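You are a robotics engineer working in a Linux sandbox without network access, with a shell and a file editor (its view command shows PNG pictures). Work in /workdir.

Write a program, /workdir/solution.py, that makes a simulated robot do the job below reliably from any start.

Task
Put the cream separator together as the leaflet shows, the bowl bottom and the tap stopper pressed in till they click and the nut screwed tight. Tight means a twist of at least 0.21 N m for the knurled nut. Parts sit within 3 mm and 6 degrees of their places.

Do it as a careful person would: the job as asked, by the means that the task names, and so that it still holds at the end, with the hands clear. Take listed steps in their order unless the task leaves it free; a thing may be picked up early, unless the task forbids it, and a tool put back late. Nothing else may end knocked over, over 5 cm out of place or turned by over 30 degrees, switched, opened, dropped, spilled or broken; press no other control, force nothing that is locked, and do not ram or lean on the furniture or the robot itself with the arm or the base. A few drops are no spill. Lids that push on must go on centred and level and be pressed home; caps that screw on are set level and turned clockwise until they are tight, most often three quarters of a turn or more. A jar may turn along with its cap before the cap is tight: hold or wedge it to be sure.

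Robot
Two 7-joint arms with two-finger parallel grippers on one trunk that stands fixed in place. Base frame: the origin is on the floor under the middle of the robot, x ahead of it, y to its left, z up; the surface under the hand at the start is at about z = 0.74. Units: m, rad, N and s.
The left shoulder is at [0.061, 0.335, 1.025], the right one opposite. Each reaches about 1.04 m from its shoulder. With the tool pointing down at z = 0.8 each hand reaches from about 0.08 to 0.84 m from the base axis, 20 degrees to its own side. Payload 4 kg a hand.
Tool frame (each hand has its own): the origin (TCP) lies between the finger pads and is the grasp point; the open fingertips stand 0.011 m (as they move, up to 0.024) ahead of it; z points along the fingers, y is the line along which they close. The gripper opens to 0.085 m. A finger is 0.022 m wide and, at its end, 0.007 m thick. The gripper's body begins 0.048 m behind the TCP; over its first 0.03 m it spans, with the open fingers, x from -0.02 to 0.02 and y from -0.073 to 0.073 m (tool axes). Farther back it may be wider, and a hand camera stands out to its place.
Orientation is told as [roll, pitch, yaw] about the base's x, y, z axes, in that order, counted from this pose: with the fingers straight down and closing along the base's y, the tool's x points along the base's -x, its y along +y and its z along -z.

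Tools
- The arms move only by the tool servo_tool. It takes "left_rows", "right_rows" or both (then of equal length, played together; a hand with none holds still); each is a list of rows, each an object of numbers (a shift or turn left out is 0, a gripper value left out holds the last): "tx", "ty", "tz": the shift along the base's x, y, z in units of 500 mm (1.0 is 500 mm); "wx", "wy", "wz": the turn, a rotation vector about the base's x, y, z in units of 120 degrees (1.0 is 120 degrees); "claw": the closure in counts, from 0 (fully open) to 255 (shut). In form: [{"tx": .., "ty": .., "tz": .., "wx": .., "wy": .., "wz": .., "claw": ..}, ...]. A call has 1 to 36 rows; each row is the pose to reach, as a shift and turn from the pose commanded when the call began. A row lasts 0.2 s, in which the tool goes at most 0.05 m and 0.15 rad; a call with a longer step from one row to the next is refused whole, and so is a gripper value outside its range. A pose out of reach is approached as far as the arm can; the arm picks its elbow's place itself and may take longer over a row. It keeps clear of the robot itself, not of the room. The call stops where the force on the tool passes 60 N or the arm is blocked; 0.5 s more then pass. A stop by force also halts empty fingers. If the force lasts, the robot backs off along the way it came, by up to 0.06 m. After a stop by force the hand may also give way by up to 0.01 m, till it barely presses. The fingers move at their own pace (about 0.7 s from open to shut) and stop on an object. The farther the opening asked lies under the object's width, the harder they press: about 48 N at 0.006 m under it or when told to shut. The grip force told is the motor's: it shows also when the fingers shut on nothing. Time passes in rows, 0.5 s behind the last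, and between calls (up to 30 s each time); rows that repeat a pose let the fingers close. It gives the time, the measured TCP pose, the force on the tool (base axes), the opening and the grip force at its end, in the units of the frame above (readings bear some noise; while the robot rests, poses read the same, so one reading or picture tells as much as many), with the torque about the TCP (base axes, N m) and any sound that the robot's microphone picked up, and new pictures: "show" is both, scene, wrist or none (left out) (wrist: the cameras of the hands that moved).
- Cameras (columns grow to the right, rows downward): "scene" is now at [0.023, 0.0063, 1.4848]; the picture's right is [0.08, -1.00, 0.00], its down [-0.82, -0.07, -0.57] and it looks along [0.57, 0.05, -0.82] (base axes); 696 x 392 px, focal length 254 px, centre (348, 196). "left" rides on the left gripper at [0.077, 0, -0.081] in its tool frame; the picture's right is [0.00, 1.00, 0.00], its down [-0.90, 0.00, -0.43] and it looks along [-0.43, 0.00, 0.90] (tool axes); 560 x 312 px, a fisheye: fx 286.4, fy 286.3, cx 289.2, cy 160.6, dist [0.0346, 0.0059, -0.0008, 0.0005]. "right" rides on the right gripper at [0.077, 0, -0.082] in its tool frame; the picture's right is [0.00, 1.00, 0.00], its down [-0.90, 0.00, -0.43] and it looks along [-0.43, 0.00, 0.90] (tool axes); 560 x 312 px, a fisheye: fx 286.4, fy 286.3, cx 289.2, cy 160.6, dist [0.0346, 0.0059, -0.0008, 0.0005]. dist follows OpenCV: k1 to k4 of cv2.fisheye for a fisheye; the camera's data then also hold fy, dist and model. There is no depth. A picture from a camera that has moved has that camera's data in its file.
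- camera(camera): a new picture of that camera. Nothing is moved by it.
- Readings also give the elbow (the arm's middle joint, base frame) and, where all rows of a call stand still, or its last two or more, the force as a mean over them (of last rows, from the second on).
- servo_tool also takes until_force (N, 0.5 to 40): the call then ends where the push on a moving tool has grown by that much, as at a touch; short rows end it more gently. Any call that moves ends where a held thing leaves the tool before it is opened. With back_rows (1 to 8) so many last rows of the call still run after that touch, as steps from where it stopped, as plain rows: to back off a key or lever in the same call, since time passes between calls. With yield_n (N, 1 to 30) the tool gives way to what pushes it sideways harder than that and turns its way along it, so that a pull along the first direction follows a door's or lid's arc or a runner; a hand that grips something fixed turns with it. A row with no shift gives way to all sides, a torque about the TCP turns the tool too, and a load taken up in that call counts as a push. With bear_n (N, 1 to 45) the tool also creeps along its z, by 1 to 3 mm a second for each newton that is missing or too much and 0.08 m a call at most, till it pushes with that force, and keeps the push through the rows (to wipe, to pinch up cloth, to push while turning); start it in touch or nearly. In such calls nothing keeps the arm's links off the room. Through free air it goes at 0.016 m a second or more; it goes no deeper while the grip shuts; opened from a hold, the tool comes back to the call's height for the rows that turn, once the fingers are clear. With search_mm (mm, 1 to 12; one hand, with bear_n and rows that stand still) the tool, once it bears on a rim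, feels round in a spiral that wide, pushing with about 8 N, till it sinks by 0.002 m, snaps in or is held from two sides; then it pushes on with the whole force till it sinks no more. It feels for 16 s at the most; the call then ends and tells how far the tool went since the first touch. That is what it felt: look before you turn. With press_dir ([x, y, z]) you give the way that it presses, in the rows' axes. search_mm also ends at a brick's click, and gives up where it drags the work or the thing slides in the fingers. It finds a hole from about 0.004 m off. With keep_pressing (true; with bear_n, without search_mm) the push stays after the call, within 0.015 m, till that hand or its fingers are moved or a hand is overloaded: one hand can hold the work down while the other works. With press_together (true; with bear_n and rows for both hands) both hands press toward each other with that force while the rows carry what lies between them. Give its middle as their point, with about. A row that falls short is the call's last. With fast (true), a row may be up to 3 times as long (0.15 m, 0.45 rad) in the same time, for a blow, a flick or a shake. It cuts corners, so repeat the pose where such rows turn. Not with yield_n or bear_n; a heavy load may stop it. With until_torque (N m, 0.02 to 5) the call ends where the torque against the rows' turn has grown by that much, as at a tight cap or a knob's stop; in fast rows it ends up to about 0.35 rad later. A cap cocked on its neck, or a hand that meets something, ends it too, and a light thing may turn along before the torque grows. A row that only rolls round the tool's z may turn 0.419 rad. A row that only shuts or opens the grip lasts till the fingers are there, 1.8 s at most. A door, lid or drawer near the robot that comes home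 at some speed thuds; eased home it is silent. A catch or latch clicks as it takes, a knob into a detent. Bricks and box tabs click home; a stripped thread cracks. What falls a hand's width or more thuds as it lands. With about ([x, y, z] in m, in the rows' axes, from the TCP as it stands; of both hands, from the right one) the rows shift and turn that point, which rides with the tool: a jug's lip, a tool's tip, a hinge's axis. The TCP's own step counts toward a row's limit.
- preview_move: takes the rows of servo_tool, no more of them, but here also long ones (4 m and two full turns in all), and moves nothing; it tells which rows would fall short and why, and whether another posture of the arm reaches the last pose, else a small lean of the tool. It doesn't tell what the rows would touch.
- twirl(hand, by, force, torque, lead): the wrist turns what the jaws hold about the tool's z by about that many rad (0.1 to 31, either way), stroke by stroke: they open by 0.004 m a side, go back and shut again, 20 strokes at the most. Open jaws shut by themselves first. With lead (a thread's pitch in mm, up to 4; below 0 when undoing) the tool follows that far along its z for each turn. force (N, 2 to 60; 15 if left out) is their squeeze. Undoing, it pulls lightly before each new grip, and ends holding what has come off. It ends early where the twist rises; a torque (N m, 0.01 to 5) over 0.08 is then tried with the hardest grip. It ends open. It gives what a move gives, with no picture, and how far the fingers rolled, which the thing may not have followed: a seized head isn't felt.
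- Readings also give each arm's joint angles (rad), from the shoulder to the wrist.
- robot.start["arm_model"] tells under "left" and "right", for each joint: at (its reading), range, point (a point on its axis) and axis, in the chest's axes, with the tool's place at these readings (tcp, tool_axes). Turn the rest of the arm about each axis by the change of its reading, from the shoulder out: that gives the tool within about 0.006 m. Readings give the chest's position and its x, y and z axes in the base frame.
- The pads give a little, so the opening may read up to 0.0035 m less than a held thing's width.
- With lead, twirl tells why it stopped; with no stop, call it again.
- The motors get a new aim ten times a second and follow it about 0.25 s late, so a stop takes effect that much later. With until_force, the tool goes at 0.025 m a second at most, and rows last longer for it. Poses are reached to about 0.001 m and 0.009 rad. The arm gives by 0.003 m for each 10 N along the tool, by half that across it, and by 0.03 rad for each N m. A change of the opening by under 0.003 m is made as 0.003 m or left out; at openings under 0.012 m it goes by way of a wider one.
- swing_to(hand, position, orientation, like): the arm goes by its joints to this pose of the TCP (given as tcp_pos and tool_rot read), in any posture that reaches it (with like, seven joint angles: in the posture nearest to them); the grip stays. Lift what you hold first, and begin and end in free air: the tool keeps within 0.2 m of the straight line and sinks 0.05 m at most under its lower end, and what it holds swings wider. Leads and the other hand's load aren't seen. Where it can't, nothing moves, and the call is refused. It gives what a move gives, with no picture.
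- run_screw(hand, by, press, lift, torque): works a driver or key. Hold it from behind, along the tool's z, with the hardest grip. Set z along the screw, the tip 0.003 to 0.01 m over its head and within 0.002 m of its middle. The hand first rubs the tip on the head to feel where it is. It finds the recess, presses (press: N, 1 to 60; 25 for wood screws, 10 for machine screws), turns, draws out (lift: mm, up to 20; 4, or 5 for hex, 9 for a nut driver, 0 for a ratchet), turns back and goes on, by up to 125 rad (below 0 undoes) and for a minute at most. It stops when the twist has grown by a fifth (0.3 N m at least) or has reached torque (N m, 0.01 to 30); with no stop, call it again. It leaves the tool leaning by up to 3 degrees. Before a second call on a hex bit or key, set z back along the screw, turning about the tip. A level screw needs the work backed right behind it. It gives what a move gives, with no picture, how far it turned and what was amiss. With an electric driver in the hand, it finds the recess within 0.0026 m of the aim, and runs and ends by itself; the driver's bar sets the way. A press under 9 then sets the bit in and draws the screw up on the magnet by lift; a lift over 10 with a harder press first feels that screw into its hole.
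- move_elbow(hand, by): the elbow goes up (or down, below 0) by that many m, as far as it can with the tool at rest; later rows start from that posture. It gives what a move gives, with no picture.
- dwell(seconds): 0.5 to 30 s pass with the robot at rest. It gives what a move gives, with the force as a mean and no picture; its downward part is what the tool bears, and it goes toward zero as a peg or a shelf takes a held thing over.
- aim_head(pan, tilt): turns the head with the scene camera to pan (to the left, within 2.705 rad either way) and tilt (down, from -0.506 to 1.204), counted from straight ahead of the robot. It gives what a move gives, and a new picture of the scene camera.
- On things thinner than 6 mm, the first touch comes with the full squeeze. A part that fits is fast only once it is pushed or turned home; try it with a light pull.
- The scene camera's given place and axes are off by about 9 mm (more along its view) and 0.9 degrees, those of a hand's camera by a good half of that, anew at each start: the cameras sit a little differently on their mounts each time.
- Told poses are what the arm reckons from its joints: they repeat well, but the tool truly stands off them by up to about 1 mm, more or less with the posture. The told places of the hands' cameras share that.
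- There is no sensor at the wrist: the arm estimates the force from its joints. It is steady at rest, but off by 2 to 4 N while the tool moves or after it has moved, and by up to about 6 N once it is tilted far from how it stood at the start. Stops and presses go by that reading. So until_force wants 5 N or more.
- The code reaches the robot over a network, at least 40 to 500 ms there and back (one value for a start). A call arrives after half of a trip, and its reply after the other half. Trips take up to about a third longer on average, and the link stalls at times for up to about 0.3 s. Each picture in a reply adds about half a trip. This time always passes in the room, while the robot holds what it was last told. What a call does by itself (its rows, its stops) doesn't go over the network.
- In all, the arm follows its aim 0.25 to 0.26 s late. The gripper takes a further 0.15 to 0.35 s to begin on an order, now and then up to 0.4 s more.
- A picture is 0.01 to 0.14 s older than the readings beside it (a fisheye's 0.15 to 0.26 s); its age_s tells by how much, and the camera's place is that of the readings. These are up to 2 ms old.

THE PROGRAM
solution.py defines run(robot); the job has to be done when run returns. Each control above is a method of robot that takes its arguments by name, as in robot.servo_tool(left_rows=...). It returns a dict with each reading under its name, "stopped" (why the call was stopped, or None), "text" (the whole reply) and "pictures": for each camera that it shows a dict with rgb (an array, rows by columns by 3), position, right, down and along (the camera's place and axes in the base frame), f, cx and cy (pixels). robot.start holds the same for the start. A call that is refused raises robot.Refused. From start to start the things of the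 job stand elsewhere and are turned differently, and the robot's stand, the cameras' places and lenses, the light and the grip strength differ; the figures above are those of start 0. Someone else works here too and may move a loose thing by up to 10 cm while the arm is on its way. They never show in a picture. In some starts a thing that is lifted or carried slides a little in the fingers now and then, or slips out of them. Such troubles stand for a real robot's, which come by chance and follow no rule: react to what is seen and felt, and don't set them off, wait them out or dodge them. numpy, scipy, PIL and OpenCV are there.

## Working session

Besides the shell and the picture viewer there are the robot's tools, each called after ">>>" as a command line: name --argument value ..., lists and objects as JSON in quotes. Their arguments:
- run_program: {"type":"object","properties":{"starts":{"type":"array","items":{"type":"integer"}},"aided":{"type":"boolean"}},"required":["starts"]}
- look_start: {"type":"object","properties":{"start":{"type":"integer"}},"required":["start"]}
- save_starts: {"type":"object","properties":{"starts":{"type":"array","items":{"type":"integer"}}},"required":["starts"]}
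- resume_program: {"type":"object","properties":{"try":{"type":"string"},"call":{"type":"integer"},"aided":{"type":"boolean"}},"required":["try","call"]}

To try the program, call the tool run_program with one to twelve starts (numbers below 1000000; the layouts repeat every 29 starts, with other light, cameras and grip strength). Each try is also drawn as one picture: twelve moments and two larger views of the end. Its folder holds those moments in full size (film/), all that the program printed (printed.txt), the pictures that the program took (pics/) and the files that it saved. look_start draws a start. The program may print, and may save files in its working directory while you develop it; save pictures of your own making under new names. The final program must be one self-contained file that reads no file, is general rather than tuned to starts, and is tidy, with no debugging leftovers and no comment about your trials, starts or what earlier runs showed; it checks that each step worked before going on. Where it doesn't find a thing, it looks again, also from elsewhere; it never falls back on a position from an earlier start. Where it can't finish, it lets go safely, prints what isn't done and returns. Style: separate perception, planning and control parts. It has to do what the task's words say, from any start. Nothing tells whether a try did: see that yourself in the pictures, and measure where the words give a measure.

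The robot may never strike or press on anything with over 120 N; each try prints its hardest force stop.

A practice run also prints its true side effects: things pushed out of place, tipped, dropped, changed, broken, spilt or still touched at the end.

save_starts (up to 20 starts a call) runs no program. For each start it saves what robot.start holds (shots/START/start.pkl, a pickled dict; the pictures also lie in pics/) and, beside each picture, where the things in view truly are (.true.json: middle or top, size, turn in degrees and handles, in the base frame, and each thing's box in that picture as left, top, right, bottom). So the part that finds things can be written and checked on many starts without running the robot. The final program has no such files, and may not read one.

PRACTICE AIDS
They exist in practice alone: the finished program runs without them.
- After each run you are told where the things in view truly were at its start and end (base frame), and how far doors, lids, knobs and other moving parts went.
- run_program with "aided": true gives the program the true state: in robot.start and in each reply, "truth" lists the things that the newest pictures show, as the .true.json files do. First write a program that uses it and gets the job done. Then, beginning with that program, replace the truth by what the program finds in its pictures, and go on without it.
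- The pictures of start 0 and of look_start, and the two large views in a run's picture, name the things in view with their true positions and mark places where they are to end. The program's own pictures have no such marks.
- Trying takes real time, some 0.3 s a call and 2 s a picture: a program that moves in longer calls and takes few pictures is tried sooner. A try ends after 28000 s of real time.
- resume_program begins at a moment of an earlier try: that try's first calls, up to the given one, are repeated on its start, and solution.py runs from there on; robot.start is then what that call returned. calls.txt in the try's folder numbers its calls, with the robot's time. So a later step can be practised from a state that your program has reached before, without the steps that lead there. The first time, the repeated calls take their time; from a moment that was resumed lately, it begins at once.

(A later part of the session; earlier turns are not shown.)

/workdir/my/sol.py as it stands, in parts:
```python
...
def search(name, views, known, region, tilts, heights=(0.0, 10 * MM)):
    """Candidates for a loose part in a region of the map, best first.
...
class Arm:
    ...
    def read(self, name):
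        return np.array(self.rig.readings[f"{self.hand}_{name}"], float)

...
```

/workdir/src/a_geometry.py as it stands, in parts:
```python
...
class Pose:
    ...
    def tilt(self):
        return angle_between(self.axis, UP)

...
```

>>> run_program --starts '[1,2,4,5,7,8]' --aided true

```text
start 1: the program ran to its end; ended at 673 s after 300 calls; force stops 0; side effects: none; picture: runs/017_start1/film.png
truly, at the start (base frame, m): rubber ring middle [0.721, -0.487, 0.762], turned -90.0 degrees; milk distributor middle [0.836, -0.083, 0.765], turned 3.0 degrees; cone disc middle [0.545, -0.307, 0.77], turned -90.0 degrees; cone disc middle [0.545, -0.397, 0.77], turned -90.0 degrees; cone disc middle [0.545, -0.487, 0.77], turned -90.0 degrees; cone disc middle [0.633, -0.307, 0.77], turned -90.0 degrees; cone disc middle [0.633, -0.397, 0.77], turned -90.0 degrees; cone disc middle [0.633, -0.487, 0.77], turned -90.0 degrees; necked disc middle [0.721, -0.397, 0.776], turned -90.0 degrees; bowl hood middle [0.791, -0.201, 0.771], turned -142.0 degrees; skim milk spout middle [0.726, 0.115, 0.774], turned -178.0 degrees; cream spout middle [0.507, 0.155, 0.758], turned 50.0 degrees; float chamber middle [0.529, 0.347, 0.76], turned -100.0 degrees; milk tank middle [0.767, 0.345, 0.786], turned 153.0 degrees; milk float middle [0.647, -0.204, 0.752], turned 173.0 degrees; bowl bottom middle [0.498, -0.07, 0.762], turned 180.0 degrees
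truly, at the end (base frame, m): rubber ring middle [0.721, -0.487, 0.762], turned -90.0 degrees; milk distributor middle [0.836, -0.083, 0.765], turned 3.0 degrees; cone disc middle [0.545, -0.307, 0.77], turned -90.0 degrees; cone disc middle [0.545, -0.397, 0.77], turned -90.0 degrees; cone disc middle [0.545, -0.487, 0.77], turned -90.0 degrees; cone disc middle [0.633, -0.307, 0.77], turned -90.0 degrees; cone disc middle [0.633, -0.397, 0.77], turned -90.0 degrees; cone disc middle [0.633, -0.487, 0.77], turned -90.0 degrees; necked disc middle [0.721, -0.397, 0.776], turned -90.0 degrees; bowl hood middle [0.791, -0.201, 0.771], turned -142.0 degrees; skim milk spout middle [0.726, 0.115, 0.774], turned -178.0 degrees; cream spout middle [0.507, 0.155, 0.758], turned 50.0 degrees; float chamber middle [0.529, 0.347, 0.76], turned -100.0 degrees; milk tank middle [0.767, 0.345, 0.786], turned 153.0 degrees; milk float middle [0.647, -0.204, 0.752], turned 173.0 degrees; bowl bottom middle [0.675, -0.05, 0.878], turned 115.0 degrees
  bowl bottom: the bowl bottom is nowhere to be seen
  bowl bottom: the bowl bottom is nowhere to be seen
  bowl bottom: the bowl bottom is nowhere to be seen
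  bowl bottom: the bowl bottom is nowhere to be seen
  bowl bottom: the bowl bottom is nowhere to be seen
  bowl bottom: the bowl bottom is nowhere to be seen
FAILED bowl bottom

start 2: the program ran to its end; ended at 627 s after 267 calls; force stops 0; side effects: cs distributor is still touched; picture: runs/017_start2/film.png
truly, at the start (base frame, m): rubber ring middle [0.521, -0.285, 0.762], turned -90.0 degrees; milk distributor middle [0.646, -0.025, 0.765], turned 91.0 degrees; cone disc middle [0.345, -0.105, 0.77], turned -90.0 degrees; cone disc middle [0.345, -0.195, 0.77], turned -90.0 degrees; cone disc middle [0.345, -0.285, 0.77], turned -90.0 degrees; cone disc middle [0.433, -0.105, 0.77], turned -90.0 degrees; cone disc middle [0.433, -0.195, 0.77], turned -90.0 degrees; cone disc middle [0.433, -0.285, 0.77], turned -90.0 degrees; necked disc middle [0.521, -0.195, 0.776], turned -90.0 degrees; bowl hood middle [0.618, -0.4, 0.771], turned 124.0 degrees; skim milk spout middle [0.654, 0.242, 0.774], turned 150.0 degrees; cream spout middle [0.378, 0.228, 0.758], turned 101.0 degrees; float chamber middle [0.349, 0.412, 0.76], turned 19.0 degrees; milk tank middle [0.557, 0.51, 0.786], turned -10.0 degrees; milk float middle [0.647, 0.074, 0.752], turned -43.0 degrees; bowl bottom middle [0.527, -0.056, 0.766], turned 90.0 degrees
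truly, at the end (base frame, m): rubber ring middle [0.532, 0.093, 0.847], turned 129.0 degrees; milk distributor middle [0.474, 0.5, 1.118], turned 135.0 degrees; cone disc middle [0.345, -0.105, 0.77], turned -90.0 degrees; cone disc middle [0.345, -0.195, 0.77], turned -90.0 degrees; cone disc middle [0.345, -0.285, 0.77], turned -90.0 degrees; cone disc middle [0.433, -0.105, 0.77], turned -90.0 degrees; cone disc middle [0.433, -0.195, 0.77], turned -90.0 degrees; cone disc middle [0.433, -0.285, 0.77], turned -90.0 degrees; necked disc middle [0.521, -0.195, 0.776], turned -90.0 degrees; bowl hood middle [0.618, -0.4, 0.771], turned 124.0 degrees; skim milk spout middle [0.654, 0.242, 0.774], turned 150.0 degrees; cream spout middle [0.378, 0.228, 0.758], turned 101.0 degrees; float chamber middle [0.349, 0.412, 0.76], turned 19.0 degrees; milk tank middle [0.557, 0.51, 0.786], turned -10.0 degrees; milk float middle [0.647, 0.074, 0.752], turned -43.0 degrees; bowl bottom middle [0.525, 0.1, 0.877], turned 159.0 degrees
  bowl bottom: the bowl bottom was not where it had been
  bowl bottom: the arm fell short on its way
  bowl bottom: the arm fell short on its way
  bowl bottom: the bowl bottom was not where it had been
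  milk distributor: it caught on the way down
  milk distributor: it caught on the way down
  milk distributor: it caught on the way down
  milk distributor: it caught on the way down
  milk distributor: it caught on the way down
  milk distributor: it caught on the way down
FAILED milk distributor

start 4: the program ran to its end; ended at 1030 s after 552 calls; force stops 0; side effects: none; picture: runs/017_start4/film.png
truly, at the start (base frame, m): rubber ring middle [0.62, -0.418, 0.762], turned -86.0 degrees; milk distributor middle [0.734, 0.048, 0.765], turned -112.0 degrees; cone disc middle [0.433, -0.25, 0.77], turned -86.0 degrees; cone disc middle [0.439, -0.34, 0.77], turned -86.0 degrees; cone disc middle [0.445, -0.43, 0.77], turned -86.0 degrees; cone disc middle [0.521, -0.244, 0.77], turned -86.0 degrees; cone disc middle [0.527, -0.334, 0.77], turned -86.0 degrees; cone disc middle [0.533, -0.424, 0.77], turned -86.0 degrees; necked disc middle [0.614, -0.328, 0.776], turned -86.0 degrees; bowl hood middle [0.78, -0.109, 0.771], turned 117.0 degrees; skim milk spout middle [0.763, 0.184, 0.774], turned 173.0 degrees; cream spout middle [0.483, 0.173, 0.758], turned 145.0 degrees; float chamber middle [0.545, 0.387, 0.76], turned 91.0 degrees; milk tank middle [0.749, 0.374, 0.786], turned 169.0 degrees; milk float middle [0.471, -0.061, 0.752], turned 140.0 degrees; bowl bottom middle [0.82, -0.503, 0.761], turned -7.0 degrees
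truly, at the end (base frame, m): skim milk spout middle [0.625, 0.034, 0.865], turned -90.0 degrees; cream spout middle [0.604, 0.008, 0.91], turned -90.0 degrees; float chamber middle [0.626, 0.001, 0.941], turned 79.0 degrees; milk tank middle [0.627, 0.001, 1.0], turned 159.0 degrees; tap stopper middle [0.627, 0.001, 1.017], turned 60.0 degrees; drying board middle [0.571, -0.331, 0.76], turned -86.0 degrees

start 5: the program ran to its end; ended at 1875 s after 885 calls; force stops 0; side effects: none; picture: runs/017_start5/film.png
truly, at the start (base frame, m): rubber ring middle [0.506, -0.447, 0.762], turned -92.0 degrees; milk distributor middle [0.663, -0.134, 0.765], turned -93.0 degrees; cone disc middle [0.336, -0.261, 0.77], turned -92.0 degrees; cone disc middle [0.333, -0.351, 0.77], turned -92.0 degrees; cone disc middle [0.33, -0.441, 0.77], turned -92.0 degrees; cone disc middle [0.424, -0.264, 0.77], turned -92.0 degrees; cone disc middle [0.421, -0.354, 0.77], turned -92.0 degrees; cone disc middle [0.418, -0.444, 0.77], turned -92.0 degrees; necked disc middle [0.509, -0.357, 0.776], turned -92.0 degrees; bowl hood middle [0.468, -0.158, 0.777], turned 154.0 degrees; skim milk spout middle [0.607, 0.143, 0.774], turned -104.0 degrees; cream spout middle [0.403, 0.118, 0.758], turned 21.0 degrees; float chamber middle [0.352, 0.3, 0.76], turned -92.0 degrees; milk tank middle [0.629, 0.352, 0.786], turned 89.0 degrees; milk float middle [0.395, -0.036, 0.752], turned 174.0 degrees; bowl bottom middle [0.683, -0.018, 0.762], turned 61.0 degrees
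truly, at the end (base frame, m): skim milk spout middle [0.524, -0.015, 0.865], turned -90.0 degrees; cream spout middle [0.504, -0.042, 0.91], turned -90.0 degrees; float chamber middle [0.526, -0.049, 0.941], turned -95.0 degrees; milk tank middle [0.526, -0.05, 1.0], turned 44.0 degrees; tap stopper middle [0.526, -0.05, 1.018], turned 168.0 degrees; drying board middle [0.466, -0.356, 0.76], turned -92.0 degrees
  bowl bottom: the bowl bottom was not where it had been
  bowl bottom: the arm fell short on its way
  bowl bottom: the bowl bottom is not in the fingers
  bowl bottom: the skim milk spout was not where it had been
  milk distributor: the milk distributor is not in the fingers
  milk distributor: the arm fell short on its way
  milk distributor: the milk distributor is not in the fingers
  milk distributor: the milk distributor was not where it had been
  tap stopper: the tap stopper is nowhere to be seen
  tap stopper: the tap stopper is nowhere to be seen
  tap stopper: the tap stopper is nowhere to be seen
  tap stopper: the tap stopper is nowhere to be seen
  tap stopper: the tap stopper is nowhere to be seen
  tap stopper: the tap stopper is nowhere to be seen
FAILED tap stopper

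start 7: the program ran to its end; ended at 1162 s after 668 calls; force stops 0; side effects: none; picture: runs/017_start7/film.png
truly, at the start (base frame, m): rubber ring middle [0.561, -0.403, 0.762], turned -96.0 degrees; milk distributor middle [0.736, -0.006, 0.765], turned 92.0 degrees; cone disc middle [0.405, -0.205, 0.77], turned -96.0 degrees; cone disc middle [0.396, -0.295, 0.77], turned -96.0 degrees; cone disc middle [0.386, -0.384, 0.77], turned -96.0 degrees; cone disc middle [0.493, -0.215, 0.77], turned -96.0 degrees; cone disc middle [0.483, -0.304, 0.77], turned -96.0 degrees; cone disc middle [0.474, -0.394, 0.77], turned -96.0 degrees; necked disc middle [0.571, -0.314, 0.776], turned -96.0 degrees; bowl hood middle [0.723, -0.248, 0.778], turned -29.0 degrees; skim milk spout middle [0.786, 0.145, 0.774], turned -161.0 degrees; cream spout middle [0.442, 0.133, 0.758], turned -132.0 degrees; float chamber middle [0.383, 0.36, 0.76], turned 158.0 degrees; milk tank middle [0.603, 0.424, 0.786], turned -139.0 degrees; milk float middle [0.619, 0.156, 0.752], turned 50.0 degrees; bowl bottom middle [0.511, -0.122, 0.767], turned -64.0 degrees
truly, at the end (base frame, m): skim milk spout middle [0.578, 0.036, 0.865], turned -94.0 degrees; cream spout middle [0.556, 0.009, 0.91], turned -94.0 degrees; float chamber middle [0.576, 0.001, 0.941], turned 146.0 degrees; milk tank middle [0.575, 0.0, 1.0], turned -161.0 degrees; tap stopper middle [0.575, 0.0, 1.017], turned -83.0 degrees; drying board middle [0.527, -0.309, 0.76], turned -96.0 degrees
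  rubber ring: the arm fell short on its way
  rubber ring: the rubber ring is not in the fingers
  milk tank: the arm fell short on its way
  milk tank: the milk tank is not in the fingers

start 8: the program ran to its end; ended at 321 s after 151 calls; force stops 0; side effects: cs bowl is still touched; picture: runs/017_start8/film.png
truly, at the start (base frame, m): rubber ring middle [0.521, -0.335, 0.762], turned -90.0 degrees; milk distributor middle [0.689, -0.289, 0.765], turned -92.0 degrees; cone disc middle [0.345, -0.155, 0.77], turned -90.0 degrees; cone disc middle [0.345, -0.245, 0.77], turned -90.0 degrees; cone disc middle [0.345, -0.335, 0.77], turned -90.0 degrees; cone disc middle [0.433, -0.155, 0.77], turned -90.0 degrees; cone disc middle [0.433, -0.245, 0.77], turned -90.0 degrees; cone disc middle [0.433, -0.335, 0.77], turned -90.0 degrees; necked disc middle [0.521, -0.245, 0.776], turned -90.0 degrees; bowl hood middle [0.625, -0.179, 0.781], turned 131.0 degrees; skim milk spout middle [0.725, 0.171, 0.774], turned -141.0 degrees; cream spout middle [0.373, 0.318, 0.758], turned -81.0 degrees; float chamber middle [0.367, 0.517, 0.76], turned -2.0 degrees; milk tank middle [0.589, 0.441, 0.786], turned 7.0 degrees; milk float middle [0.35, 0.081, 0.752], turned 87.0 degrees; bowl bottom middle [0.472, -0.074, 0.768], turned -89.0 degrees
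truly, at the end (base frame, m): rubber ring middle [0.521, -0.336, 0.762], turned -90.0 degrees; milk distributor middle [0.689, -0.289, 0.765], turned -92.0 degrees; cone disc middle [0.345, -0.156, 0.77], turned -90.0 degrees; cone disc middle [0.345, -0.246, 0.77], turned -90.0 degrees; cone disc middle [0.345, -0.336, 0.77], turned -90.0 degrees; cone disc middle [0.433, -0.156, 0.77], turned -90.0 degrees; cone disc middle [0.433, -0.246, 0.77], turned -90.0 degrees; cone disc middle [0.433, -0.336, 0.77], turned -90.0 degrees; necked disc middle [0.521, -0.246, 0.776], turned -90.0 degrees; bowl hood middle [0.625, -0.18, 0.781], turned 131.0 degrees; skim milk spout middle [0.725, 0.171, 0.774], turned -141.0 degrees; cream spout middle [0.373, 0.318, 0.758], turned -81.0 degrees; float chamber middle [0.367, 0.517, 0.76], turned -2.0 degrees; milk tank middle [0.589, 0.441, 0.786], turned 7.0 degrees; milk float middle [0.35, 0.081, 0.752], turned 87.0 degrees; bowl bottom middle [0.439, -0.028, 0.839], turned 80.0 degrees
  bowl bottom: the arm fell short on its way
  bowl bottom: the bowl bottom is not in the fingers
  bowl bottom: no way with enough room
  bowl bottom: no way with enough room
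  bowl bottom: no way with enough room
  bowl bottom: no way with enough room
FAILED bowl bottom
Traceback (most recent call last):
  File "/workdir/my/devrun.py", line 83, in run
    save(job,tap,k if k==min(last,len(STEPS)) else 99);job.finish()
                                                       ~~~~~~~~~~^^
  File "/workdir/my/sol.py", line 1909, in finish
    self.go(arm, arm.parking)
    ~~~~~~~^^^^^^^^^^^^^^^^^^
  File "/workdir/my/sol.py", line 1663, in go
    raise Setback("no way with enough room")
sol.Setback: no way with enough room
```

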